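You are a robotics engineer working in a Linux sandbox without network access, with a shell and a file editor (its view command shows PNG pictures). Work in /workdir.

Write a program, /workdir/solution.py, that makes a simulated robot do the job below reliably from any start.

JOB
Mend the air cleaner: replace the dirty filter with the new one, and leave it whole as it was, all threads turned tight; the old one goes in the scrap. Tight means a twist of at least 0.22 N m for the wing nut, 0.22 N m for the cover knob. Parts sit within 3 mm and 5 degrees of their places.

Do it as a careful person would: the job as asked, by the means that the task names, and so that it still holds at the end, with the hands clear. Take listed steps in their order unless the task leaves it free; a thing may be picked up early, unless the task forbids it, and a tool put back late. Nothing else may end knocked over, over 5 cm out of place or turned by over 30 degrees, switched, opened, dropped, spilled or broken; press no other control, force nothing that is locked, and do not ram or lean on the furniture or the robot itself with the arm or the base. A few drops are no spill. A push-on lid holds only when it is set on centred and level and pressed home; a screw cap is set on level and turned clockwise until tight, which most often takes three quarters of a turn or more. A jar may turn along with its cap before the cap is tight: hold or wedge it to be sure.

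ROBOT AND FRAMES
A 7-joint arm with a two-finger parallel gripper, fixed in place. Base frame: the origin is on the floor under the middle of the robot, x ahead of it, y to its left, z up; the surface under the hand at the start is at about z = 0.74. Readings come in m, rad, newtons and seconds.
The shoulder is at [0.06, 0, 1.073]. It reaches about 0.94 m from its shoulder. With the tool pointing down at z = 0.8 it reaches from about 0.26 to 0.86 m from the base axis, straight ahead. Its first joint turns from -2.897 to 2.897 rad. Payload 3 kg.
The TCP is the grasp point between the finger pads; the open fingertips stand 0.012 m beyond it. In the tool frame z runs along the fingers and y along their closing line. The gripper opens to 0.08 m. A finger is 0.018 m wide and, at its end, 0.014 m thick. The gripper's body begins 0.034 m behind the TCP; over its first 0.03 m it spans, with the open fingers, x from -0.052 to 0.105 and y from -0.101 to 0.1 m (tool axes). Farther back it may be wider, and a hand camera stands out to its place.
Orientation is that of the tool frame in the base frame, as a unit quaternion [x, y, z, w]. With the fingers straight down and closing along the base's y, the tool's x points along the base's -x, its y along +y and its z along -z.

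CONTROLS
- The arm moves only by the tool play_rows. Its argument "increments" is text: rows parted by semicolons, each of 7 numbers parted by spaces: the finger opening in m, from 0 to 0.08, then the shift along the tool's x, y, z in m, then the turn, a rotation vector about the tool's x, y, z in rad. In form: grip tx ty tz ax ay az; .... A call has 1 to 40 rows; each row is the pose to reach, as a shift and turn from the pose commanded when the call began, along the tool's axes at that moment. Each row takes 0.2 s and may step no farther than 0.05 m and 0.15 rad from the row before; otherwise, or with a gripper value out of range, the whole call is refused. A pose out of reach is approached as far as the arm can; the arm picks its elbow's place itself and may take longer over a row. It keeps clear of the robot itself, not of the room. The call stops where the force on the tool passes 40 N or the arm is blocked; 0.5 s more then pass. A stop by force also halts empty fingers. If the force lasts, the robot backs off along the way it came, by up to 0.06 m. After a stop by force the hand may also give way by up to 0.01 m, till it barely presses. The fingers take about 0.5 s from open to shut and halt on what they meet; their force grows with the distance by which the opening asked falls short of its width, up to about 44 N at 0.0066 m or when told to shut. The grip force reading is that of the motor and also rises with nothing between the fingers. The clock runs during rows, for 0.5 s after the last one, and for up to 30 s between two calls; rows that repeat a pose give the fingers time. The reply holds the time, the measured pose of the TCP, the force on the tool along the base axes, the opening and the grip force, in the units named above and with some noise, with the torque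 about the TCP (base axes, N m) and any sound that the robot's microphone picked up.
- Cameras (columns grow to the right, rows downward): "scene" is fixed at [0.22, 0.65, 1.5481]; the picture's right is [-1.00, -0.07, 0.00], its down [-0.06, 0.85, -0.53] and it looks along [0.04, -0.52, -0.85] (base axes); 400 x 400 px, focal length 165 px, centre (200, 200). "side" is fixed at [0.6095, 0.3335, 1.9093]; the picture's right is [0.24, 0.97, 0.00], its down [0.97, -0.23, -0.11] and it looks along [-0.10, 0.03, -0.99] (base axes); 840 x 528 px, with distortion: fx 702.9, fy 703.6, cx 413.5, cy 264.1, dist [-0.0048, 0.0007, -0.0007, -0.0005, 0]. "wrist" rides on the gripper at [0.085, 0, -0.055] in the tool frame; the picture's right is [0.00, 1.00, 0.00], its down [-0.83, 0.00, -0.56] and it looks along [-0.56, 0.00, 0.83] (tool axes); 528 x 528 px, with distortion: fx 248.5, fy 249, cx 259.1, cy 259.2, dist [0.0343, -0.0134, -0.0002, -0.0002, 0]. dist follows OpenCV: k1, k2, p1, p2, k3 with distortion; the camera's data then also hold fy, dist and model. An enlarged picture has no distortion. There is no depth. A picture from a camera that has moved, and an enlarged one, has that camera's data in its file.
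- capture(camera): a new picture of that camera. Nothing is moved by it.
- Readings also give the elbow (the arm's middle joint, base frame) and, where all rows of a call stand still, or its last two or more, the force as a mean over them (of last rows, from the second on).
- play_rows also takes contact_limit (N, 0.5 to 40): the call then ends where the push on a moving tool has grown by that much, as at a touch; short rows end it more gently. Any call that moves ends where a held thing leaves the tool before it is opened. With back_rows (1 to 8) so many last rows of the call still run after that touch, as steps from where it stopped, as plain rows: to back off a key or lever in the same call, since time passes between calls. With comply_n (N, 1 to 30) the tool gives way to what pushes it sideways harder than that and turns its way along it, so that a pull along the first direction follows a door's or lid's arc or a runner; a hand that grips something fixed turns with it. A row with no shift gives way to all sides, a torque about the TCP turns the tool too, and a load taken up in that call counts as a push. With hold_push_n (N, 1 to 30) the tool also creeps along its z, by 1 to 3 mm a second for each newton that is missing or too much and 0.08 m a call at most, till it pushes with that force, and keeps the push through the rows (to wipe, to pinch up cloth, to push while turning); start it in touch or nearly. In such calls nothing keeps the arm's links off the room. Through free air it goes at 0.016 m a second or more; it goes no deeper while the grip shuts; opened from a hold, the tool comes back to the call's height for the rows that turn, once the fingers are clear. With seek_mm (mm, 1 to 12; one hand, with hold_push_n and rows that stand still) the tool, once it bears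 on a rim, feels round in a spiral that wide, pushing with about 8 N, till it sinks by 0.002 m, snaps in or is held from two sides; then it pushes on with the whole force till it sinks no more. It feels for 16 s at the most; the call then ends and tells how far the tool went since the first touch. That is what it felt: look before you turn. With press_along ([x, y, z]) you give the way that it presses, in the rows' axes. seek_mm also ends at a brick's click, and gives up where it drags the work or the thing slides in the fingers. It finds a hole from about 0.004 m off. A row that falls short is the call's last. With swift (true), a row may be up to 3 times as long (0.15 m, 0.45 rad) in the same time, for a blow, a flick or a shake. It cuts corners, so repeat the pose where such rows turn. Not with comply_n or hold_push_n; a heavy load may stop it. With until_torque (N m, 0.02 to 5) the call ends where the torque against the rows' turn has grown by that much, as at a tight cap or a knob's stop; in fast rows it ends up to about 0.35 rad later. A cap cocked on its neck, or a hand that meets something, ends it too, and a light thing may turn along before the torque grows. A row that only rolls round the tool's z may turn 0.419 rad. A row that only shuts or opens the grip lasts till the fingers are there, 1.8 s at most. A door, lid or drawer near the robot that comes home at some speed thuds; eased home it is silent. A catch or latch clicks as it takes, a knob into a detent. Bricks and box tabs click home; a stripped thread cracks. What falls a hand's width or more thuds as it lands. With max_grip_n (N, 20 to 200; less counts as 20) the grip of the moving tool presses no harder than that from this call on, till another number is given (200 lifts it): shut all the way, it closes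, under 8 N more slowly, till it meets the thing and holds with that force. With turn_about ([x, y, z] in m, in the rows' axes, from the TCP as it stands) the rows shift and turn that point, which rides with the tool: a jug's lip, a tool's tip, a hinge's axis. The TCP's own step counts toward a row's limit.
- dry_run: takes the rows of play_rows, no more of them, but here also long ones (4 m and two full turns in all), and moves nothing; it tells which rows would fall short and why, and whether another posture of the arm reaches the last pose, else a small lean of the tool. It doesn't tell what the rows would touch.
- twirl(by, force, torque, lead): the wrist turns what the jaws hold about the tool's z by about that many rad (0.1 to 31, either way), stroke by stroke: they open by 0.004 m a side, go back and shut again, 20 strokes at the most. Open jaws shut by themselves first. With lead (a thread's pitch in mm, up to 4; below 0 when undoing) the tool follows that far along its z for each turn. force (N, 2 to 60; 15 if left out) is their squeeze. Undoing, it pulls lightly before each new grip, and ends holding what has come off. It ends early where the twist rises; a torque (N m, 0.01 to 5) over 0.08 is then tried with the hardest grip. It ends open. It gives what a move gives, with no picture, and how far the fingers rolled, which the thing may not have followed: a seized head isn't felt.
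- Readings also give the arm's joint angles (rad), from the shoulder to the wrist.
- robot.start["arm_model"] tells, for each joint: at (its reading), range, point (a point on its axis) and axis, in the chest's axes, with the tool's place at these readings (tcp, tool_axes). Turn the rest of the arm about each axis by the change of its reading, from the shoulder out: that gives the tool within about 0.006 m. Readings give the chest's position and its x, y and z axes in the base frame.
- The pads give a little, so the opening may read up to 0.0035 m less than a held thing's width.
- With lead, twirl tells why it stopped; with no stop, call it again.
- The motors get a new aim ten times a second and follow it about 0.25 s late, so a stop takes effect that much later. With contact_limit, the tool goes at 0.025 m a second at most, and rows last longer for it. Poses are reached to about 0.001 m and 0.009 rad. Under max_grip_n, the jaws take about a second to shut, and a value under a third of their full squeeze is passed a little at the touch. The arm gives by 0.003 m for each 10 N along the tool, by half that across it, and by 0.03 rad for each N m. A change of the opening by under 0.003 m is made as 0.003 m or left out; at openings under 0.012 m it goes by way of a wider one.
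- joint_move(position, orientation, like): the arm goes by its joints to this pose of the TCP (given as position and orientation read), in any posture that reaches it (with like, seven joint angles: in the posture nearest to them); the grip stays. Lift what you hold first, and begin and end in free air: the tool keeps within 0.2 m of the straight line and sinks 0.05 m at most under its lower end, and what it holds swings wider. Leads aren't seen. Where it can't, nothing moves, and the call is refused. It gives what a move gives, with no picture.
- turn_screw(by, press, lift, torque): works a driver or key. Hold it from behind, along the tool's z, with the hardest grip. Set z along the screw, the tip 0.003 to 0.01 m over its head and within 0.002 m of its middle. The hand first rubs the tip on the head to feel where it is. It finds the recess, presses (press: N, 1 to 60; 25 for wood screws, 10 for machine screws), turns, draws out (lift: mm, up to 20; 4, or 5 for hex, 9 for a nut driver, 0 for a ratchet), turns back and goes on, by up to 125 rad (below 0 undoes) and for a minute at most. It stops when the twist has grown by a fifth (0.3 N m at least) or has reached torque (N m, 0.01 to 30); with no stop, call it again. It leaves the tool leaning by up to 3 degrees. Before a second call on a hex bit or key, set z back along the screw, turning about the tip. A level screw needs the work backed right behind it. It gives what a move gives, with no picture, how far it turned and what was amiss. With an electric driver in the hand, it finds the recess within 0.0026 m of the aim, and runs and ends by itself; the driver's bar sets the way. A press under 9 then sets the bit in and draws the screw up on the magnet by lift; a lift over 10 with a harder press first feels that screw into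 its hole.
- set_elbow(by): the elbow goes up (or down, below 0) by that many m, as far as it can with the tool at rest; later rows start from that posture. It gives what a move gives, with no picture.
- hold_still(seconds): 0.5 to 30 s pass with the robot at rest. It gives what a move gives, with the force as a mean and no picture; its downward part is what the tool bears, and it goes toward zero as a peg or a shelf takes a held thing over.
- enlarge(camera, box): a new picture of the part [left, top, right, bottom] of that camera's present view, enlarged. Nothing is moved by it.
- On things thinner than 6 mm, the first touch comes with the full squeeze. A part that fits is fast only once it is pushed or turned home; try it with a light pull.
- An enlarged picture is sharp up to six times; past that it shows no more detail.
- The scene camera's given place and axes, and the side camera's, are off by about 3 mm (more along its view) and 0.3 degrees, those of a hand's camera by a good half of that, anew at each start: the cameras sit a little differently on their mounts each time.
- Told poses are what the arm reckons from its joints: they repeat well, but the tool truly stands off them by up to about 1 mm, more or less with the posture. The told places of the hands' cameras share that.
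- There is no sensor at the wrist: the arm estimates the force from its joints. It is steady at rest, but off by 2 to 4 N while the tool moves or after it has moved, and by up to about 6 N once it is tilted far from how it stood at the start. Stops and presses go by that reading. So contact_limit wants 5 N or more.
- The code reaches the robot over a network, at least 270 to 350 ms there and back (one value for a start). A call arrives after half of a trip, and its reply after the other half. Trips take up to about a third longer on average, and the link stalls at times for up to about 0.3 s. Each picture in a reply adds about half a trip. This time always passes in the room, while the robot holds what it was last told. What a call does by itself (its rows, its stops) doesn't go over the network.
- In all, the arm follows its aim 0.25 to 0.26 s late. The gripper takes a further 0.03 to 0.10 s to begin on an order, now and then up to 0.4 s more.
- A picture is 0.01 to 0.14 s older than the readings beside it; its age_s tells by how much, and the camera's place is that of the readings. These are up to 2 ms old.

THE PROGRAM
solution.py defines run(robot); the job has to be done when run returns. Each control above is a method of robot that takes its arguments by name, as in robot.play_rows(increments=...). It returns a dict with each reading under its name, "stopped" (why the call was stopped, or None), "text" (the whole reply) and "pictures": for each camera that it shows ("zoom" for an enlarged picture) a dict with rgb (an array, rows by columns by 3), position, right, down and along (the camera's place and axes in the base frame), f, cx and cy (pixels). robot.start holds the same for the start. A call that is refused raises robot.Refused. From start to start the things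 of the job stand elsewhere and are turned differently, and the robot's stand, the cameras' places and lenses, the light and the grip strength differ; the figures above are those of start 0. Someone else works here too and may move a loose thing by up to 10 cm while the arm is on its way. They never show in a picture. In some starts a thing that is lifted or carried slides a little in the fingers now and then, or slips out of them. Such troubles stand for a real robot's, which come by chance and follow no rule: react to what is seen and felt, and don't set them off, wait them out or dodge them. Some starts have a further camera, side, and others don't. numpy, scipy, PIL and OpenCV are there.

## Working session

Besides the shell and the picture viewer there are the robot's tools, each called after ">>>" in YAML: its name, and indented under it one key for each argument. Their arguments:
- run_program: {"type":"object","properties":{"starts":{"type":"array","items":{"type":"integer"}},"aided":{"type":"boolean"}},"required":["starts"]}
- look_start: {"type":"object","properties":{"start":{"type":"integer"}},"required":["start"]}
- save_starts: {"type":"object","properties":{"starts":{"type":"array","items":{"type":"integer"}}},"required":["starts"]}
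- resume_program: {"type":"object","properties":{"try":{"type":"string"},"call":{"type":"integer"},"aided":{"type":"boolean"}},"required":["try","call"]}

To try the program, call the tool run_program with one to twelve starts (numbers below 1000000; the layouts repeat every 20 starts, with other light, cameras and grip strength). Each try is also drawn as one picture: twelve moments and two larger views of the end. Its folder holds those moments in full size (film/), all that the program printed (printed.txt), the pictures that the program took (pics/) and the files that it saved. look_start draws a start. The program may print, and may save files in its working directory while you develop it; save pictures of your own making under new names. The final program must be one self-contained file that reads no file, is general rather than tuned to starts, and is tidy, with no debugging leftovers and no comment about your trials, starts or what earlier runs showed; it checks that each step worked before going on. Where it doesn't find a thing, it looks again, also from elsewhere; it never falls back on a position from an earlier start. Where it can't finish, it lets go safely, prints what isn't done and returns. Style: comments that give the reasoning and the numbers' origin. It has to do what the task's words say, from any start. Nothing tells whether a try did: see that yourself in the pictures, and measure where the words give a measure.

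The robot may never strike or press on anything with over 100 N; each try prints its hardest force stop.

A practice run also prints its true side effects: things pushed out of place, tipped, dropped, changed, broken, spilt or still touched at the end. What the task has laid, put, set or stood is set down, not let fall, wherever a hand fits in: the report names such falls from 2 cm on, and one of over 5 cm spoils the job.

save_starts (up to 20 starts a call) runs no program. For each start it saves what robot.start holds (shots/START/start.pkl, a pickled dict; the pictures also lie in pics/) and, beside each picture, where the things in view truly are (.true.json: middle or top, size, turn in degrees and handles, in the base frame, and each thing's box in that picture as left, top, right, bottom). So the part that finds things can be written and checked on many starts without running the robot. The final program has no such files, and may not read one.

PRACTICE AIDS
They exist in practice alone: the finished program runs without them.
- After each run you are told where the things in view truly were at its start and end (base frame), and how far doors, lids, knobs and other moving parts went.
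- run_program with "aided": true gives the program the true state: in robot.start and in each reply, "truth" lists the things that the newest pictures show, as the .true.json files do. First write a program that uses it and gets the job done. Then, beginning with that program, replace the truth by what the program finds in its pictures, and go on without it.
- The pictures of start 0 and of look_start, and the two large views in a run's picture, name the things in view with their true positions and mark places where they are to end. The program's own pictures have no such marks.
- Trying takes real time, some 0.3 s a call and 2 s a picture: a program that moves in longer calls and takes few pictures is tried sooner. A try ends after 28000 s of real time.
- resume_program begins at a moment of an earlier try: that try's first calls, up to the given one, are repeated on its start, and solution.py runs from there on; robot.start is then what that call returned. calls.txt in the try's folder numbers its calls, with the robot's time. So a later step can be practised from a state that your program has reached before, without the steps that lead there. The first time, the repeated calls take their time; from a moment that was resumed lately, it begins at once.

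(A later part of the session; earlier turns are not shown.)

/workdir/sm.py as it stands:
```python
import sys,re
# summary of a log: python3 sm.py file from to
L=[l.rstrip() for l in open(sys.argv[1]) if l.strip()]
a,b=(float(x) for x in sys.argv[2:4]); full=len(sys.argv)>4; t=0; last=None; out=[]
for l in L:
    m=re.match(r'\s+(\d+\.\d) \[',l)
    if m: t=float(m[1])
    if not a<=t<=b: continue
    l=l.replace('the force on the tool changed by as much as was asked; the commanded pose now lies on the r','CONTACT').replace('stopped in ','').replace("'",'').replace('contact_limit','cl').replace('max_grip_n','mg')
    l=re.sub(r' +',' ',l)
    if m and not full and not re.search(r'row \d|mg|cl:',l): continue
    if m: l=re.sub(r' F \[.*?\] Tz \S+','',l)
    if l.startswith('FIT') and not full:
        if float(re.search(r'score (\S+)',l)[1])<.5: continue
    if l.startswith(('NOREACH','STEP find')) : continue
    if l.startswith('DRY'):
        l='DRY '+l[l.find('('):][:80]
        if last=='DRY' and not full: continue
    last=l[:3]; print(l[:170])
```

>>> run_program:
  starts: [50,51,52,53,54,55]

```text
start 50: the program ran to its end; ended at 891 s after 403 calls; force stops 0; side effects: none; picture: runs/032_start50/film.png
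truly, at the start (base frame, m): filter middle [0.352, 0.403, 0.756], turned -178.0 degrees; filter cover middle [0.371, 0.513, 0.817], turned -45.0 degrees; cover knob middle [0.371, 0.513, 0.862], turned -45.0 degrees; scrap top [0.53, 0.354, 0.744], turned -45.0 degrees
truly, at the end (base frame, m): filter middle [0.372, 0.512, 0.8], turned -178.0 degrees; filter cover middle [0.37, 0.513, 0.817], turned -45.0 degrees; cover knob middle [0.371, 0.513, 0.862], turned -46.0 degrees; dirty filter middle [0.533, 0.354, 0.76], turned 120.0 degrees; scrap top [0.53, 0.354, 0.744], turned -45.0 degrees; scrap tray middle [0.53, 0.354, 0.755], turned -45.0 degrees
0.2 -0.3]  -> [0.3728, 0.5123, 0.9151] F [0.8, 1.0, 1.0] Tz -0.22 g 0.0537 0.1 q [-6  3 44 36]  
FIT 65 cover knob 4 score 0.74 [0.3729 0.5122 0.8494] tilt 1.4 
STEP find dirty filter 878.9
    883.3 [0.2047 0.3551 1.02  ] [43.2  0.   0. ]  -> [0.2061, 0.3532, 1.0204] F [0.5, -0.3, 1.6] Tz -0.24 g 0.0798 0.0 q [-3 -2 53 25]  
FIT 67 scrap tray 30 score 0.74 [0.5361 0.354  0.735 ] tilt 1.7 
FIT 68 dirty filter 1 score 0.75 [0.5397 0.3535 0.7404] tilt 0.7 
STEP take_off dirty filter 883.3
STEP find scrap tray 883.3
    887.7 [0.2047 0.3551 1.02  ] [43.2  0.   0. ]  -> [0.2048, 0.3542, 1.0204] F [0.9, -1.0, 1.5] Tz -0.11 g 0.0798 0.1 q [-3 -2 53 25]  
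FIT 70 scrap tray 30 score 0.75 [0.537  0.3541 0.7346] tilt 1.7 
The air cleaner is mended.
    890.1 [0.2048 0.3547 1.0202] [43.4  0.   0. ]  -> [0.2048, 0.3542, 1.0204] F [1.2, -0.7, 1.7] Tz -0.25 g 0.0537 0.0 q [-3 -2 53 26]  
    891.1 [0.2048 0.3547 1.0202] [43.4  0.   0. ]  -> [0.2048, 0.3542, 1.0204] F [1.3, -0.8, 1.6] Tz -0.25 g 0.0537 0.1 q [-3 -2 53 26]  
                                                                                                                                                                                                                                                                                                                                                                                                                                                                                                                                                                                                                                                                                                                                                                                                                                                                                                                                                                                                                                                                                                                                                                                                                                                                                                                                                                                                                                                        
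wing nut: the wing nut is nowhere to be seen / The air cleaner is mended.

start 51: the program ran to its end; ended at 889 s after 380 calls; force stops 0; side effects: none; picture: runs/032_start51/film.png
truly, at the start (base frame, m): filter middle [0.362, 0.611, 0.756], turned -50.0 degrees; filter cover middle [0.442, 0.654, 0.817], turned -45.0 degrees; cover knob middle [0.442, 0.654, 0.862], turned -45.0 degrees; scrap top [0.601, 0.495, 0.744], turned -45.0 degrees
truly, at the end (base frame, m): filter middle [0.442, 0.653, 0.8], turned -34.0 degrees; filter cover middle [0.441, 0.654, 0.817], turned -45.0 degrees; cover knob middle [0.442, 0.654, 0.862], turned -40.0 degrees; dirty filter middle [0.604, 0.495, 0.76], turned -45.0 degrees; scrap top [0.601, 0.495, 0.744], turned -45.0 degrees; scrap tray middle [0.601, 0.495, 0.755], turned -45.0 degrees
  59  28]  
    875.8 [0.4418 0.6535 0.9153] [35.1 -0.1  0.1]  -> [0.442, 0.6537, 0.9154] F [0.7, -1.1, 1.1] Tz -0.1 g 0.0546 0.0 q [ 11 -10  63  28]  
FIT 62 cover knob 4 score 0.83 [0.4423 0.6537 0.8497] tilt 0.7 
STEP find dirty filter 875.8
    880.5 [0.2769 0.4941 1.02  ] [44.  0.  0.]  -> [0.2787, 0.4923, 1.0204] F [-0.2, 0.0, -0.1] Tz 0.0 g 0.0801 0.1 q [19 -1 54 22]  
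FIT 64 scrap tray 30 score 0.73 [0.6053 0.4959 0.7377] tilt 1.1 
FIT 65 dirty filter 1 score 0.79 [0.61   0.4957 0.7412] tilt 0.8 
STEP take_off dirty filter 880.5
STEP find scrap tray 880.5
    885.2 [0.2769 0.4941 1.02  ] [44.  0.  0.]  -> [0.2779, 0.4933, 1.0205] F [0.8, -0.1, -0.5] Tz 0.0 g 0.0801 0.1 q [19 -1 54 22]  
FIT 67 scrap tray 30 score 0.73 [0.6053 0.4957 0.7373] tilt 1.1 
The air cleaner is mended.
    887.6 [0.2773 0.4938 1.0202] [44.1  0.  -0. ]  -> [0.2779, 0.4933, 1.0205] F [0.7, -0.1, -0.5] Tz 0.01 g 0.0541 0.1 q [19 -1 54 22]  
    888.7 [0.2773 0.4938 1.0202] [44.1  0.  -0. ]  -> [0.2779, 0.4933, 1.0205] F [0.7, -0.3, -0.7] Tz 0.01 g 0.0541 0.1 q [19 -1 54 22]  
                                                                                                                                                                                                                                                                                                                                                                                                                                                                                                                                                                                                                                                                                                                                                                                                                                                                                                                                                                                                                                                                                                                                                                                                                                                                                                                                                                                                                                                        
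The air cleaner is mended.

start 52: the program ran to its end; ended at 959 s after 413 calls; force stops 0; side effects: none; picture: runs/032_start52/film.png
truly, at the start (base frame, m): filter middle [0.452, 0.22, 0.756], turned 80.0 degrees; filter cover middle [0.575, 0.15, 0.817], turned -90.0 degrees; cover knob middle [0.575, 0.15, 0.862], turned -90.0 degrees; scrap top [0.575, -0.075, 0.744], turned -90.0 degrees; scrap tray middle [0.575, -0.075, 0.755], turned -90.0 degrees
truly, at the end (base frame, m): filter middle [0.574, 0.15, 0.8], turned 120.0 degrees; filter cover middle [0.575, 0.151, 0.817], turned -90.0 degrees; cover knob middle [0.575, 0.15, 0.862], turned -105.0 degrees; dirty filter middle [0.576, -0.077, 0.76], turned -90.0 degrees; scrap top [0.575, -0.075, 0.744], turned -90.0 degrees; scrap tray middle [0.575, -0.075, 0.755], turned -90.0 degrees
-0.1  -0.1]  -> [0.5749, 0.1502, 0.9163] F [0.2, 0.1, -1.2] Tz -0.17 g 0.0536 0.1 q [24 -8 39 45]  
FIT 70 cover knob 4 score 0.78 [0.5747 0.15   0.8498] tilt 0.7 
STEP find dirty filter 945.2
    950.0 [0.3447 0.1605 1.02  ] [-2.6  0.   0. ]  -> [0.3444, 0.1585, 1.0202] F [-0.9, 0.1, 0.3] Tz -0.09 g 0.0796 0.1 q [24 18 58 17]  
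FIT 72 scrap tray 30 score 0.75 [ 0.579  -0.0783  0.7345] tilt 1.7 
FIT 73 dirty filter 1 score 0.74 [ 0.5795 -0.0815  0.7403] tilt 0.6 
STEP take_off dirty filter 950.0
STEP find scrap tray 950.0
    954.8 [0.3447 0.1605 1.02  ] [-2.6  0.   0. ]  -> [0.3448, 0.1597, 1.0199] F [-0.6, -0.3, 0.7] Tz -0.1 g 0.0796 0.1 q [24 18 58 17]  
FIT 75 scrap tray 30 score 0.74 [ 0.5783 -0.0779  0.7363] tilt 0.9 
The air cleaner is mended.
    957.4 [0.3447 0.1602 1.02  ] [-2.5  0.  -0. ]  -> [0.3448, 0.1597, 1.02] F [-0.5, -0.5, 0.7] Tz -0.1 g 0.0536 0.1 q [24 18 58 17]  
    958.5 [0.3447 0.1602 1.02  ] [-2.5  0.  -0. ]  -> [0.3448, 0.1597, 1.0199] F [-0.5, -0.4, 0.8] Tz -0.1 g 0.0536 0.0 q [24 18 58 17]  
                                                                                                                                                                                                                                                                                                                                                                                                                                                                                                                                                                                                                                                                                                                                                                                                                                                                                                                                                                                                                                                                                                                                                                                                                                                                                                                                                                                                                                                        
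new filter: it is not where it was / The air cleaner is mended.

start 53: the program ran to its end; ended at 943 s after 410 calls; force stops 0; side effects: none; picture: runs/032_start53/film.png
truly, at the start (base frame, m): filter middle [0.351, 0.418, 0.756], turned 84.0 degrees; filter cover middle [0.442, 0.583, 0.817], turned -45.0 degrees; cover knob middle [0.442, 0.583, 0.862], turned -45.0 degrees; scrap top [0.601, 0.424, 0.744], turned -45.0 degrees
truly, at the end (base frame, m): filter middle [0.442, 0.584, 0.8], turned 90.0 degrees; filter cover middle [0.442, 0.583, 0.817], turned -45.0 degrees; cover knob middle [0.442, 0.583, 0.862], turned -36.0 degrees; dirty filter middle [0.602, 0.425, 0.76], turned -164.0 degrees; scrap top [0.601, 0.424, 0.744], turned -45.0 degrees; scrap tray middle [0.601, 0.424, 0.755], turned -45.0 degrees
3 -0.1  0.3]  -> [0.442, 0.5833, 0.9152] F [0.1, 0.5, 1.9] Tz -0.03 g 0.0536 0.0 q [10 -7 54 24]  
FIT 68 cover knob 4 score 0.80 [0.4422 0.5836 0.85  ] tilt 0.8 
STEP find dirty filter 930.5
    935.0 [0.281  0.4194 1.02  ] [45.5  0.   0. ]  -> [0.2829, 0.418, 1.0198] F [0.7, 1.3, -0.8] Tz 0.03 g 0.0796 0.1 q [16  3 52 14]  
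FIT 70 scrap tray 30 score 0.74 [0.6047 0.427  0.7334] tilt 1.9 
FIT 71 dirty filter 1 score 0.76 [0.6063 0.4266 0.7388] tilt 0.9 
STEP take_off dirty filter 935.0
STEP find scrap tray 935.0
    939.7 [0.281  0.4194 1.02  ] [45.5  0.   0. ]  -> [0.2817, 0.4188, 1.02] F [-0.3, 1.1, 0.8] Tz -0.02 g 0.0796 0.1 q [16  4 52 13]  
FIT 73 scrap tray 30 score 0.71 [0.6035 0.4273 0.7355] tilt 1.0 
The air cleaner is mended.
    942.2 [0.2813 0.4192 1.02  ] [45.7  0.  -0.1]  -> [0.2817, 0.4188, 1.02] F [-0.3, 1.1, 0.7] Tz -0.03 g 0.0536 0.1 q [16  4 52 13]  
    943.2 [0.2813 0.4192 1.02  ] [45.7  0.  -0.1]  -> [0.2817, 0.4188, 1.02] F [-0.3, 1.0, 0.7] Tz -0.02 g 0.0536 0.1 q [16  4 52 13]  
                                                                                                                                                                                                                                                                                                                                                                                                                                                                                                                                                                                                                                                                                                                                                                                                                                                                                                                                                                                                                                                                                                                                                                                                                                                                                                                                                                                                                                                        
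new filter: the hand did not arrive (out of reach) / The air cleaner is mended.

start 54: the program ran to its end; ended at 965 s after 420 calls; force stops 0; side effects: none; picture: runs/032_start54/film.png
truly, at the start (base frame, m): filter middle [0.511, 0.512, 0.756], turned -42.0 degrees; filter cover middle [0.477, 0.619, 0.817], turned -45.0 degrees; cover knob middle [0.477, 0.619, 0.862], turned -45.0 degrees; scrap top [0.636, 0.46, 0.744], turned -45.0 degrees
truly, at the end (base frame, m): filter middle [0.476, 0.619, 0.8], turned 2.0 degrees; filter cover middle [0.476, 0.619, 0.817], turned -45.0 degrees; cover knob middle [0.477, 0.619, 0.862], turned -35.0 degrees; dirty filter middle [0.644, 0.463, 0.76], turned -45.0 degrees; scrap top [0.636, 0.46, 0.744], turned -45.0 degrees; scrap tray middle [0.636, 0.46, 0.755], turned -45.0 degrees
152] [39.1  0.   0. ]  -> [0.4777, 0.6184, 0.9147] F [-0.2, 1.5, -0.5] Tz 0.01 g 0.0536 0.0 q [ 9 -7 61 19]  
FIT 74 cover knob 4 score 0.80 [0.4773 0.6187 0.8505] tilt 1.0 
STEP find dirty filter 951.7
    956.5 [0.3123 0.4582 1.02  ] [44.2  0.   0. ]  -> [0.3129, 0.4569, 1.0204] F [-0.7, 1.1, -0.8] Tz 0.13 g 0.0796 0.0 q [15  0 53 16]  
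FIT 76 scrap tray 30 score 0.74 [0.6419 0.4631 0.7346] tilt 2.1 
FIT 77 dirty filter 1 score 0.74 [0.6496 0.4658 0.7402] tilt 0.7 
STEP take_off dirty filter 956.5
STEP find scrap tray 956.5
    961.3 [0.3123 0.4582 1.02  ] [44.2  0.   0. ]  -> [0.3129, 0.458, 1.0204] F [-0.2, 1.1, -0.5] Tz 0.07 g 0.0796 0.2 q [15  0 53 17]  
FIT 79 scrap tray 30 score 0.74 [0.6415 0.4628 0.7351] tilt 2.1 
The air cleaner is mended.
    964.0 [0.3125 0.4581 1.0202] [44.2 -0.   0.1]  -> [0.3129, 0.458, 1.0204] F [-0.1, 1.1, -0.5] Tz 0.06 g 0.0536 0.0 q [15  0 53 17]  
    965.1 [0.3125 0.4581 1.0202] [44.2 -0.   0.1]  -> [0.3129, 0.458, 1.0204] F [-0.1, 1.2, -0.6] Tz 0.06 g 0.0536 0.1 q [15  0 53 17]  
                                                                                                                                                                                                                                                                                                                                                                                                                                                                                                                                                                                                                                                                                                                                                                                                                                                                                                                                                                                                                                                                                                                                                                                                                                                                                                                                                                                                                                                        
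new filter: it is not where it was / The air cleaner is mended.

start 55: the program ran to its end; ended at 895 s after 380 calls; force stops 0; side effects: none; picture: runs/032_start55/film.png
truly, at the start (base frame, m): filter middle [0.286, 0.762, 0.756], turned 107.0 degrees; filter cover middle [0.371, 0.654, 0.817], turned -45.0 degrees; cover knob middle [0.371, 0.654, 0.862], turned -45.0 degrees; scrap top [0.53, 0.495, 0.744], turned -45.0 degrees; scrap tray middle [0.53, 0.495, 0.755], turned -45.0 degrees
truly, at the end (base frame, m): filter middle [0.371, 0.655, 0.8], turned 92.0 degrees; filter cover middle [0.371, 0.654, 0.817], turned -45.0 degrees; cover knob middle [0.371, 0.654, 0.862], turned -47.0 degrees; dirty filter middle [0.533, 0.499, 0.76], turned -45.0 degrees; scrap top [0.53, 0.495, 0.744], turned -45.0 degrees; scrap tray middle [0.53, 0.495, 0.755], turned -45.0 degrees
18]  
    881.6 [0.372  0.6541 0.9155] [51.7  0.1  0.1]  -> [0.3718, 0.653, 0.9158] F [1.6, -0.4, 1.2] Tz -0.03 g 0.0544 0.0 q [ 13 -10  58  18]  
FIT 62 cover knob 4 score 0.79 [0.3716 0.6537 0.8508] tilt 0.7 
STEP find dirty filter 881.6
    886.3 [0.2079 0.493  1.02  ] [44.5  0.   0. ]  -> [0.2083, 0.4914, 1.0198] F [1.4, 0.3, 2.0] Tz -0.09 g 0.0801 0.1 q [19  1 53 28]  
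FIT 64 scrap tray 30 score 0.72 [0.5363 0.4974 0.7352] tilt 1.8 
FIT 65 dirty filter 1 score 0.76 [0.5395 0.4999 0.7408] tilt 0.8 
STEP take_off dirty filter 886.3
STEP find scrap tray 886.3
    891.1 [0.2079 0.493  1.02  ] [44.5  0.   0. ]  -> [0.2087, 0.4928, 1.0199] F [1.7, 0.1, 2.0] Tz -0.1 g 0.0801 0.0 q [19  1 53 28]  
FIT 67 scrap tray 30 score 0.76 [0.5361 0.4975 0.7352] tilt 1.9 
The air cleaner is mended.
    893.9 [0.2082 0.4929 1.02  ] [44.5  0.  -0.1]  -> [0.2077, 0.4928, 1.0199] F [1.7, -0.2, 2.0] Tz -0.13 g 0.0541 0.1 q [19  1 53 28]  
    895.0 [0.2082 0.4929 1.02  ] [44.5  0.  -0.1]  -> [0.2078, 0.4928, 1.0199] F [1.6, -0.2, 2.1] Tz -0.13 g 0.0541 0.1 q [19  1 53 28]  
                                                                                                                                                                                                                                                                                                                                                                                                                                                                                                                                                                                                                                                                                                                                                                                                                                                                                                                                                                                                                                                                                                                                                                                                                                                                                                                                                                                                                                                        
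The air cleaner is mended.
```

```bash
cd /workdir && grep -h TWIST runs/032*/printed.txt; grep -n -B32 -A14 "wing nut: the wing nut is nowhere" runs/032_start50/printed.txt | cut -c1-190 | sed 's/ F \[[^]]*\]//' ; grep -B6 -A6 "did not arrive" runs/032_start53/printed.txt | cut -c1-200 | head -16
```

```text
TWIST True [-0.01, 0.56, 0.73]
TWIST True [-0.16, 0.65, 0.58]
TWIST True [0.05, 0.49, 0.75, 0.72]
TWIST True [0.0, 0.49, 0.05, 0.59]
TWIST False [0.17, 0.06, 0.15, 0.18, 0.18, -0.02, -0.05, -0.06, -0.1]
TWIST True [0.05, 0.33, 0.86, 0.68]
TWIST True [-0.42, 0.64, 0.12, 0.56]
TWIST True [-0.02, 0.54, 0.78]
TWIST True [0.23, 0.68, 0.71]
TWIST True [-0.08, 0.5, 0.91]
TWIST True [-0.13, 0.91, 0.73]
TWIST True [-0.04, 0.56, 0.73]
TWIST True [-0.07, 0.35, 0.46]
199-    460.1 [0.3438 0.5059 0.8502] [193.2  35.   -0. ]  -> [0.3444, 0.5052, 0.8498] Tz -0.07 g 0.0741 0.0 q [ -61 -144  -29   35]  
200-FIT 37 new filter 1 score 0.94 [0.3726 0.5116 0.7845] tilt 0.9 
201-STEP put_on wing nut 460.1
202-STEP find wing nut 460.1
203-DRY would fall short: row 2, 3, 4, 5, 6, 7, 8, 9, 10, 11, 12, 13, 14, 15, 16, 17, 18, 19, 20, 21, 22, 23, 24, 25 (row 2: joint 5, 6 at its end (1 is at th
204-NOREACH [0.205 0.355 1.02 ] [43.  0.  0.]
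205-DRY would fall short: row 2, 3, 4, 5, 6, 7, 8, 9, 10, 11, 12, 13, 14, 15, 16, 17, 18, 19, 20, 21, 22, 23, 24, 25, 26, 27, 28, 29, 30, 31 (row 2: joint 5, 
206-NOREACH [0.205 0.355 1.02 ] [43.  0.  0.]
207-DRY would fall short: row 2, 3, 4, 5, 6, 7, 8, 9, 10, 11, 12, 13, 14, 15, 16, 17, 18, 19, 20, 21, 22, 23, 24, 25 (row 2: joint 5, 6 at its end (1 is at th
208-NOREACH [0.364 0.258 1.02 ] [43.  0.  0.]
209-DRY would fall short: row 2, 3, 4, 5, 6, 7, 8, 9, 10, 11, 12, 13, 14, 15, 16, 17, 18, 19, 20, 21, 22, 23, 24, 25, 26, 27, 28, 29, 30, 31 (row 2: joint 5, 
210-NOREACH [0.364 0.258 1.02 ] [43.  0.  0.]
211-DRY would fall short: row 2, 3, 4, 5, 6, 7, 8, 9, 10, 11, 12, 13, 14, 15, 16, 17, 18, 19, 20, 21, 22, 23, 24, 25 (row 2: joint 5, 6 at its end (1 is at th
212-NOREACH [0.118 0.521 1.02 ] [43.  0.  0.]
213-DRY would fall short: row 2, 3, 4, 5, 6, 7, 8, 9, 10, 11, 12, 13, 14, 15, 16, 17, 18, 19, 20, 21, 22, 23, 24, 25, 26, 27, 28, 29, 30, 31 (row 2: joint 5, 
214-NOREACH [0.118 0.521 1.02 ] [43.  0.  0.]
215-DRY would fall short: row 2, 3, 4, 5, 6, 7, 8, 9, 10, 11 (row 2: joint 5, 6 at its end (1 is at the shoulder); short by 0.009 m and 0.0 rad; another postu
216-NOREACH [0.372 0.513 1.02 ] [193.   0.   0.]
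217-DRY would fall short: row 2, 3, 4, 5, 6, 7, 8, 9, 10, 11, 12, 13, 14, 15, 16, 17 (row 2: joint 5, 6 at its end (1 is at the shoulder); short by 0.009 m an
218-NOREACH [0.372 0.513 1.02 ] [193.   0.   0.]
219-DRY would fall short: row 2, 3, 4, 5, 6, 7, 8, 9, 10, 11, 12, 13, 14, 15, 16, 17, 18, 19, 20, 21, 22, 23, 24, 25 (row 2: joint 5, 6 at its end (1 is at th
220-NOREACH [0.314 0.458 1.02 ] [43.  0.  0.]
221-DRY would fall short: row 2, 3, 4, 5, 6, 7, 8, 9, 10, 11, 12, 13, 14, 15, 16, 17, 18, 19, 20, 21, 22, 23, 24, 25, 26, 27, 28, 29, 30, 31 (row 2: joint 5, 
222-NOREACH [0.314 0.458 1.02 ] [43.  0.  0.]
223-DRY would fall short: row 2, 3, 4, 5, 6, 7, 8, 9, 10, 11, 12, 13, 14, 15 (row 2: joint 5, 6 at its end (1 is at the shoulder); short by 0.009 m and 0.0 ra
224-NOREACH [0.368 0.371 1.02 ] [133.   0.   0.]
225-DRY would fall short: row 2, 3, 4, 5, 6, 7, 8, 9, 10, 11, 12, 13, 14, 15, 16, 17, 18, 19, 20 (row 2: joint 5, 6 at its end (1 is at the shoulder); short b
226-NOREACH [0.368 0.371 1.02 ] [133.   0.   0.]
227-DRY would fall short: row 2, 3, 4, 5, 6, 7, 8, 9, 10, 11, 12, 13, 14, 15, 16, 17, 18, 19, 20, 21, 22, 23, 24, 25, 26, 27, 28, 29, 30, 31, 32, 33, 34 (row 
228-NOREACH [0.231 0.517 1.02 ] [-37.   0.   0.]
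229-DRY would fall short: row 2, 3, 4, 5, 6, 7, 8, 9, 10, 11, 12, 13, 14, 15, 16, 17, 18, 19, 20, 21, 22, 23, 24, 25, 26, 27, 28, 29, 30, 31, 32, 33, 34, 35, 
230-NOREACH [0.231 0.517 1.02 ] [-37.   0.   0.]
231:wing nut: the wing nut is nowhere to be seen
232-    466.0 [0.344  0.5056 0.85  ] [193.2  34.9  -0. ]  -> [0.3441, 0.5052, 0.8502] Tz -0.07 g 0.0741 0.1 q [ -61 -144  -30   35]  
233-    467.1 [0.3273 0.5017 0.8746] [193.2  34.9  -0. ]  -> [0.3276, 0.5014, 0.8746] Tz 0.06 g 0.0741 0.0 q [ -64 -146  -31   36]  
234-    468.3 [0.3273 0.5017 1.05  ] [193.2  34.9  -0. ]  -> [0.3268, 0.5005, 0.9237] Tz -0.24 g 0.0741 0.0 q [ -60 -164  -33   49]  
235-UNWOUND 473.1 [ 0.13   0.421  1.132 -0.002  0.004 -0.006] [1.393, -0.412, 0.009, 2.339, 0.009, 1.21, 1.4] time_s: 473.1|position: [0.1304, 0.4207, 1.132]|orientation: [0.001, 1.0, 0.003,
236-STEP find wing nut 473.1
237-    476.9 [0.2047 0.3551 1.02  ] [43.2  0.   0. ]  -> [0.2044, 0.3546, 1.0208] Tz -0.04 g 0.0801 0.0 q [-12  -7  54  30]  
238-FIT 39 scrap tray 30 score 0.73 [0.5359 0.3539 0.7356] tilt 1.6 
239-FIT 40 wing nut 30 score 0.72 [0.0411 0.5342 0.7381] tilt 0.4 
240-STEP put_on wing nut 476.9
241-STEP find wing nut 476.9
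242-    481.7 [0.2047 0.3551 1.02  ] [43.2  0.   0. ]  -> [0.2044, 0.3545, 1.0209] Tz -0.08 g 0.0801 0.0 q [-12  -7  53  30]  
243-FIT 42 scrap tray 30 score 0.73 [0.536  0.3536 0.7355] tilt 1.7 
244-FIT 43 wing nut 30 score 0.72 [0.0407 0.5343 0.7376] tilt 0.3 
245-CHOSE [0.041 0.534 0.755] [10.  0.  0.] room 0.033
--
379-    843.9 [0.3724 0.5125 0.8724] [214.   -0.1   0. ]  -> [0.3731, 0.5128, 0.8724] Tz -0.08 g 0.0456 0.0 q [  26  -17   41 -144]  
380-    844.9 [0.3724 0.5125 0.8718] [214.   0.   0.]  -> [0.3726, 0.5128, 0.8723] Tz -0.08 g 0.0456 0.0 q [  26  -17   41 -144]  
381-    848.1 [0.3725 0.5126 0.872 ] [14.  -0.1  0. ] {'until_torque': 0.5, 'max_grip_n': 200} -> [0.3727, 0.5126, 0.8717] Tz -0.07 g 0.0345 28.9 q [-8  5 39 41]  
382-    851.2 [0.3725 0.5126 0.872 ] [214.   -0.1   0. ]  -> [0.3722, 0.5126, 0.8714] Tz -0.02 g 0.0456 0.1 q [  27  -19   40 -143]  
383-    852.2 [0.3724 0.5125 0.8713] [214.   0.   0.]  -> [0.3724, 0.5125, 0.8713] Tz -0.05 g 0.0456 0.1 q [  27  -19   40 -143]  
384-    855.4 [0.3724 0.5125 0.8713] [14.   0.1  0. ] {'until_torque': 0.5, 'max_grip_n': 200} -> [0.3731, 0.5127, 0.871] Tz -0.01 g 0.0345 28.5 q [-8  6 39 41]  
385-    858.6 [0.3724 0.5125 0.8713] [214.    0.1   0. ]  -> [0.3719, 0.5116, 0.8713] Tz -0.1 g 0.0465 0.1 q [  26  -19   40 -143]  
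386-    859.6 [0.3724 0.5125 0.871 ] [214.   0.   0.]  -> [0.373, 0.5124, 0.8706] Tz 0.05 g 0.0465 0.1 q [  26  -18   41 -144]  
387-    863.5 [0.3726 0.5125 0.8708] [14.  -0.   0.1] {'until_torque': 0.5, 'max_grip_n': 200} -> [0.3727, 0.5127, 0.8702] Tz 0.01 g 0.0345 29.1 q [-9  6 39 41]  
388-    866.7 [0.3726 0.5125 0.8708] [214.   -0.    0.1]  -> [0.3722, 0.5119, 0.8712] Tz 0.03 g 0.0456 0.2 q [  25  -17   41 -144]  
389-    868.5 [0.3724 0.5125 0.871 ] [214.   0.   0.]  -> [0.3721, 0.5123, 0.8708] Tz 0.02 g 0.0456 0.1 q [  25  -17   41 -144]  
390-    871.7 [0.3723 0.5124 0.8709] [13.9 -0.1  0. ] {'until_torque': 0.5, 'max_grip_n': 200} -> [0.3733, 0.513, 0.87] Tz -0.15 g 0.0348 29.3 q [-4  3 38 23] stopped in ro
391-    872.9 [0.3733 0.513  0.87  ] [33.8 -0.2 -0.3]  -> [0.3733, 0.5129, 0.87] Tz -0.12 g 0.0456 0.1 q [-4  3 38 22]  
392-    874.1 [0.3733 0.513  0.87  ] [33.8 -0.2 -0.3]  -> [0.3733, 0.513, 0.8701] Tz -0.16 g 0.0345 28.6 q [-4  3 38 22]  
393-    875.3 [0.3733 0.513  0.87  ] [26.8 -0.2 -0.3]  -> [0.3734, 0.513, 0.8701] Tz 0.65 g 0.0345 29.1 q [-5  3 38 27]  
394-    876.5 [0.3733 0.513  0.87  ] [19.8 -0.2 -0.3]  -> [0.3734, 0.5129, 0.8701] Tz 0.58 g 0.0348 29.0 q [-6  4 38 34]  
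395-TWIST True [-0.16, 0.65, 0.58]
396-    877.7 [0.3733 0.513  0.87  ] [19.8 -0.2 -0.3]  -> [0.3732, 0.5129, 0.8701] Tz -0.1 g 0.0537 0.1 q [-6  4 38 35]  
397-    878.9 [0.3733 0.513  0.915 ] [19.8 -0.2 -0.3]  -> [0.3728, 0.5123, 0.9151] Tz -0.22 g 0.0537 0.1 q [-6  3 44 36]  
398-FIT 65 cover knob 4 score 0.74 [0.3729 0.5122 0.8494] tilt 1.4 
399-STEP find dirty filter 878.9
400-    883.3 [0.2047 0.3551 1.02  ] [43.2  0.   0. ]  -> [0.2061, 0.3532, 1.0204] Tz -0.24 g 0.0798 0.0 q [-3 -2 53 25]  
401-FIT 67 scrap tray 30 score 0.74 [0.5361 0.354  0.735 ] tilt 1.7 
402-FIT 68 dirty filter 1 score 0.75 [0.5397 0.3535 0.7404] tilt 0.7 
403-STEP take_off dirty filter 883.3
404-STEP find scrap tray 883.3
405-    887.7 [0.2047 0.3551 1.02  ] [43.2  0.   0. ]  -> [0.2048, 0.3542, 1.0204] Tz -0.11 g 0.0798 0.1 q [-3 -2 53 25]  
406-FIT 70 scrap tray 30 score 0.75 [0.537  0.3541 0.7346] tilt 1.7 
407-The air cleaner is mended.
408-    890.1 [0.2048 0.3547 1.0202] [43.4  0.   0. ]  -> [0.2048, 0.3542, 1.0204] Tz -0.25 g 0.0537 0.0 q [-3 -2 53 26]  
409-    891.1 [0.2048 0.3547 1.0202] [43.4  0.   0. ]  -> [0.2048, 0.3542, 1.0204] Tz -0.25 g 0.0537 0.1 q [-3 -2 53 26]  
410-                                                                                                                                                                                          
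411:wing nut: the wing nut is nowhere to be seen / The air cleaner is mended.
    462.9 [0.4389 0.5834 0.8095] [195.5  35.    0. ] {'contact_limit': 5} -> [0.4386, 0.5834, 0.8255] F [1.8, -0.5, -0.2] Tz -0.11 g 0.0546 32.2 q [ -2 -67  23 -78] stopped in row 19: the force on the
    480.9 [0.4389 0.5834 0.8255] [195.5  35.   -0. ] {'hold_push_n': 8, 'seek_mm': 4} -> [0.4364, 0.5823, 0.8125] F [3.3, 0.3, 10.8] Tz -0.08 g 0.0538 29.0 q [ -2 -69  23 -75]  
SEEK , 1.257] | joints allow a turn about the tool's z of: [4.887, -2.269] | the tool went since the first touch: [-0.0028, -0.0013, -0.0006] | chest position: [0.0002, -0.0004, 1.0729] | chest axes: 
    482.0 [0.4364 0.5823 0.8095] [195.5  35.    0. ] {'contact_limit': 5} -> [0.4364, 0.5822, 0.8125] F [3.4, 0.4, 14.1] Tz -0.07 g 0.0538 29.3 q [ -2 -69  23 -75]  
    483.6 [0.4364 0.5823 0.8095] [195.5  35.    0. ]  -> [0.4363, 0.5821, 0.8124] F [1.1, 0.2, 1.8] Tz 0.0 g 0.0737 0.0 q [ -2 -69  23 -75]  
    484.8 [0.4115 0.5754 0.8463] [195.5  35.    0. ]  -> [0.4095, 0.5746, 0.8414] F [-0.1, -1.9, 1.5] Tz 0.01 g 0.0737 0.2 q [ -1 -68  25 -76]  
new filter: the hand did not arrive (out of reach)
    485.8 [0.4095 0.5746 0.8414] [195.5  34.7  -0.4]  -> [0.4099, 0.5749, 0.8418] F [0.1, -2.5, 2.2] Tz 0.02 g 0.0737 0.1 q [ -1 -68  25 -76]  
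    486.8 [0.393  0.5702 0.8661] [195.5  34.7  -0.4]  -> [0.3935, 0.57, 0.8662] F [-0.8, 0.4, 0.6] Tz -0.22 g 0.0737 0.1 q [  0 -66  27 -76]  
    488.6 [0.393  0.5702 1.05  ] [195.5  34.7  -0.4]  -> [0.3927, 0.5706, 1.0507] F [-0.1, -0.4, 1.9] Tz -0.04 g 0.0737 0.1 q [   9  -45   40 -100]  
UNWOUND 493.9 [ 0.075  0.474  1.156 -0.002 -0.004 -0.   ] [1.049, -0.302, 0.438, 2.145, 0.127, 1.272, 1.433] time_s: 493.9|position: [0.0753, 0.474, 1.1556]|orientation: [0.001, 1.0, 0.0, 0.002]|force
STEP find new filter 493.9
    498.0 [0.281  0.4194 1.02  ] [45.5  0.   0. ]  -> [0.2806, 0.42, 1.0194] F [1.0, 1.0, 0.1] Tz -0.04 g 0.0798 0.1 q [ 8  2 52 15]  
--
    939.7 [0.281  0.4194 1.02  ] [45.5  0.   0. ]  -> [0.2817, 0.4188, 1.02] F [-0.3, 1.1, 0.8] Tz -0.02 g 0.0796 0.1 q [16  4 52 13]  
FIT 73 scrap tray 30 score 0.71 [0.6035 0.4273 0.7355] tilt 1.0 
```

```bash
cd /workdir && python3 sm.py runs/032_start53/printed.txt 375 470 full | cut -c1-150 | grep -v DRY | tail -42; echo; python3 sm.py runs/032_start50/printed.txt 420 461 full | cut -c1-150 | grep -v DRY
```

```text
 390.5 [0.1657 0.7012 0.7454] [56.6 -2. 0. ] {cl: 5} -> [0.1664, 0.7025, 0.757] g 0.0389 22.6 q [ 7 -10 40 31] row 7: CONTACTo
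 391.7 [0.1658 0.7016 0.757 ] [56.6 -2. 0. ] -> [0.1664, 0.7025, 0.757] g 0.0559 0.1 q [ 7 -10 40 31]
 392.9 [0.1649 0.7003 0.802 ] [56.6 -2. 0. ] -> [0.1657, 0.7007, 0.8015] g 0.0559 0.1 q [ 7 -9 42 30]
FIT 24 wing nut 30 score 0.84 [0.1666 0.7028 0.7393] tilt 0.7
STEP take_off dirty filter 392.9
 398.5 [0.281 0.4194 1.02 ] [45.5 0. 0. ] -> [0.2811, 0.4192, 1.0196] g 0.0559 0.1 q [ 5 1 52 16]
 399.8 [0.281 0.4193 1.0198] [45.4 -0.1 -0.1] -> [0.281, 0.4193, 1.0195] g 0.0798 0.1 q [ 5 1 52 16]
FIT 26 scrap tray 30 score 0.77 [0.6023 0.4267 0.7366] tilt 1.2
CHOSE [0.439 0.583 0.814] [150. 35. 0.] room -0.003
 407.8 [0.4146 0.5757 0.851 ] [195.5 35. 0. ] -> [0.4145, 0.5761, 0.8509] g 0.0737 0.1 q [ -3 -66 24 -77]
FIT 27 dirty filter 1 score 0.92 [0.4422 0.5836 0.7839] tilt 0.6
 409.5 [0.4198 0.5773 0.8427] [195.5 35. 0. ] -> [0.4196, 0.5772, 0.8427] g 0.0737 0.0 q [ -3 -66 24 -77]
 412.1 [0.4392 0.5827 0.814 ] [195.5 35. 0. ] {cl: 5} -> [0.4392, 0.5823, 0.8137] g 0.0737 0.0 q [ -4 -67 22 -76]
 413.8 [0.4392 0.5827 0.814 ] [195.5 35. 0. ] {mg: 200} -> [0.439, 0.5824, 0.8137] g 0.055 31.6 q [ -4 -67 22 -76]
FIT 28 dirty filter 7 score 0.79 [0.442 0.584 0.7837] tilt 0.2
INHAND [-14.5 0.2 26.2] [35.2 -0.2]
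CHOSE [0.603 0.429 0.776] [30. 30. 0.] room 0.008
 423.0 [0.603 0.4286 0.7964] [75.5 30. 0. ] -> [0.6031, 0.4287, 0.795] g 0.055 32.5 q [ -7 -10 86 -31]
FIT 29 dirty filter 7 score 0.85 [0.6033 0.4287 0.7643] tilt 5.2
INHAND [-15.2 0.2 26.7] [35.1 -0. ]
 425.9 [0.6029 0.4283 0.7651] [75.5 30. 0. ] {cl: 5} -> [0.6027, 0.4285, 0.7758] g 0.055 32.0 q [ -6 -10 85 -30] row 7: CONTACTo
 427.2 [0.603 0.4284 0.7758] [75.5 30. -0. ] -> [0.6028, 0.4286, 0.7759] g 0.0741 0.0 q [ -6 -10 85 -30]
 428.4 [0.6086 0.4502 0.8148] [75.5 30. -0. ] -> [0.6092, 0.4511, 0.8151] g 0.0741 0.1 q [ -6 -9 97 -31]
FIT 30 dirty filter 1 score 0.97 [0.6023 0.4254 0.742 ] tilt 0.6
STEP put_on new filter 428.4
 434.2 [0.281 0.4194 1.02 ] [45.5 0. 0. ] -> [0.2813, 0.4191, 1.0204] g 0.0741 0.1 q [-2 0 52 17]
 435.2 [0.2811 0.4193 1.0202] [45.4 -0. 0. ] -> [0.2813, 0.4191, 1.0205] g 0.08 0.0 q [-2 0 52 17]
FIT 32 scrap tray 30 score 0.72 [0.6042 0.4274 0.7337] tilt 1.7
FIT 33 new filter 1 score 0.78 [0.3513 0.42 0.737 ] tilt 1.0
CHOSE [0.349 0.419 0.767] [150. 35. 0.] room 0.041
 444.4 [0.3241 0.4124 0.804 ] [195.5 35. 0. ] -> [0.3232, 0.4121, 0.8045] g 0.0739 0.1 q [ -7 -103 21 -38]
FIT 34 new filter 1 score 0.93 [0.3507 0.4181 0.7388] tilt 1.3
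 446.1 [0.3289 0.4124 0.7976] [195.5 35. 0. ] -> [0.3285, 0.4118, 0.7979] g 0.0739 0.0 q [ -7 -104 21 -37]
 448.7 [0.3483 0.4177 0.7689] [195.5 35. 0. ] {cl: 5} -> [0.3484, 0.4176, 0.7691] g 0.0739 0.1 q [ -7 -109 20 -33]
 449.9 [0.3483 0.4177 0.7689] [195.5 35. 0. ] {mg: 200} -> [0.3483, 0.4177, 0.7691] g 0.0546 31.4 q [ -7 -109 20 -33]
FIT 35 new filter 7 score 0.85 [0.3506 0.419 0.7392] tilt 0.2
INHAND [-14.9 0.2 26. ] [35. -0.1]
 456.6 [0.4393 0.5834 0.8978] [195.5 35. 0. ] -> [0.4385, 0.5835, 0.8973] g 0.0546 32.2 q [ 1 -59 28 -87]
FIT 36 new filter 7 score 0.83 [0.4413 0.5849 0.8675] tilt 0.2
INHAND [-14.4 0.2 25.9] [35. -0.1]
 458.2 [0.4389 0.5834 0.8935] [195.5 35. 0. ] -> [0.4384, 0.5837, 0.8933] g 0.0546 32.0 q [ 1 -60 27 -86]
 462.9 [0.4389 0.5834 0.8095] [195.5 35. 0. ] {cl: 5} -> [0.4386, 0.5834, 0.8255] g 0.0546 32.2 q [ -2 -67 23 -78] row 19: CONTACT

 421.4 [0.5371 0.3534 0.7628] [-1.8 35.2 0. ] {cl: 5} -> [0.5374, 0.3541, 0.7736] g 0.0552 29.2 q [-41 50 88 7] row 7: CONTACTo
 422.6 [0.5373 0.3535 0.7736] [-1.8 35.2 0. ] -> [0.5371, 0.3536, 0.7734] g 0.0741 0.0 q [-41 50 88 7]
 423.8 [0.5632 0.3527 0.8104] [-1.8 35.2 0. ] -> [0.5624, 0.353, 0.8106] g 0.0741 0.1 q [-41 47 93 9]
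FIT 30 dirty filter 1 score 0.98 [0.5344 0.3538 0.7416] tilt 0.8
STEP put_on new filter 423.8
 429.4 [0.2047 0.3551 1.02 ] [43.2 0. 0. ] -> [0.2048, 0.3536, 1.0196] g 0.0741 0.0 q [-39 -24 56 43]
 430.6 [0.2048 0.3545 1.0198] [43.1 -0. -0.1] -> [0.2049, 0.3545, 1.0194] g 0.0801 0.0 q [-39 -24 56 43]
FIT 32 scrap tray 30 score 0.73 [0.536 0.3534 0.7355] tilt 1.7
FIT 33 new filter 1 score 0.77 [0.3547 0.4029 0.7385] tilt 1.0
CHOSE [0.352 0.402 0.769] [150. 35. 0.] room 0.009
 439.5 [0.3272 0.3965 0.8054] [193.2 35. 0. ] -> [0.3271, 0.3964, 0.8046] g 0.0741 0.0 q [ -56 -105 -1 -20]
FIT 34 new filter 1 score 0.93 [0.3526 0.4025 0.739 ] tilt 0.9
 441.1 [0.3304 0.3976 0.7977] [193.2 35. 0. ] -> [0.3306, 0.3982, 0.7979] g 0.0741 0.1 q [ -54 -107 -1 -18]
 443.7 [0.3499 0.4022 0.7691] [193.2 35. 0. ] {cl: 5} -> [0.3496, 0.4022, 0.7692] g 0.0741 0.1 q [ -44 -115 2 -12]
 445.4 [0.3499 0.4022 0.7691] [193.2 35. 0. ] {mg: 200} -> [0.3497, 0.4023, 0.7691] g 0.0543 28.7 q [ -44 -115 2 -12]
FIT 35 new filter 7 score 0.86 [0.3526 0.4029 0.7392] tilt 0.2
INHAND [-14.2 -0.5 26.5] [35.5 0.3]
 450.7 [0.3692 0.5118 0.8978] [193.2 35. 0. ] -> [0.3695, 0.5126, 0.8979] g 0.0543 28.8 q [ -58 -156 -33 41]
FIT 36 new filter 7 score 0.84 [0.3725 0.5132 0.8675] tilt 0.4
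INHAND [-13.9 -0.4 26.6] [35.1 0.4]
 452.3 [0.3689 0.5117 0.8937] [193.2 35. 0. ] -> [0.3686, 0.5116, 0.8939] g 0.0543 29.2 q [ -58 -156 -33 41]
 457.7 [0.3689 0.5117 0.8097] [193.2 35. 0. ] {cl: 5} -> [0.3697, 0.5112, 0.8133] g 0.0543 28.5 q [ -57 -143 -28 34] row 22: CONTACT
 458.9 [0.3689 0.5117 0.8133] [193.2 35. -0. ] -> [0.3697, 0.5112, 0.8133] g 0.0741 0.0 q [ -57 -143 -28 34]
 460.1 [0.3438 0.5059 0.8502] [193.2 35. -0. ] -> [0.3444, 0.5052, 0.8498] g 0.0741 0.0 q [ -61 -144 -29 35]
FIT 37 new filter 1 score 0.94 [0.3726 0.5116 0.7845] tilt 0.9
STEP put_on wing nut 460.1
wing nut: the wing nut is nowhere to be seen
```

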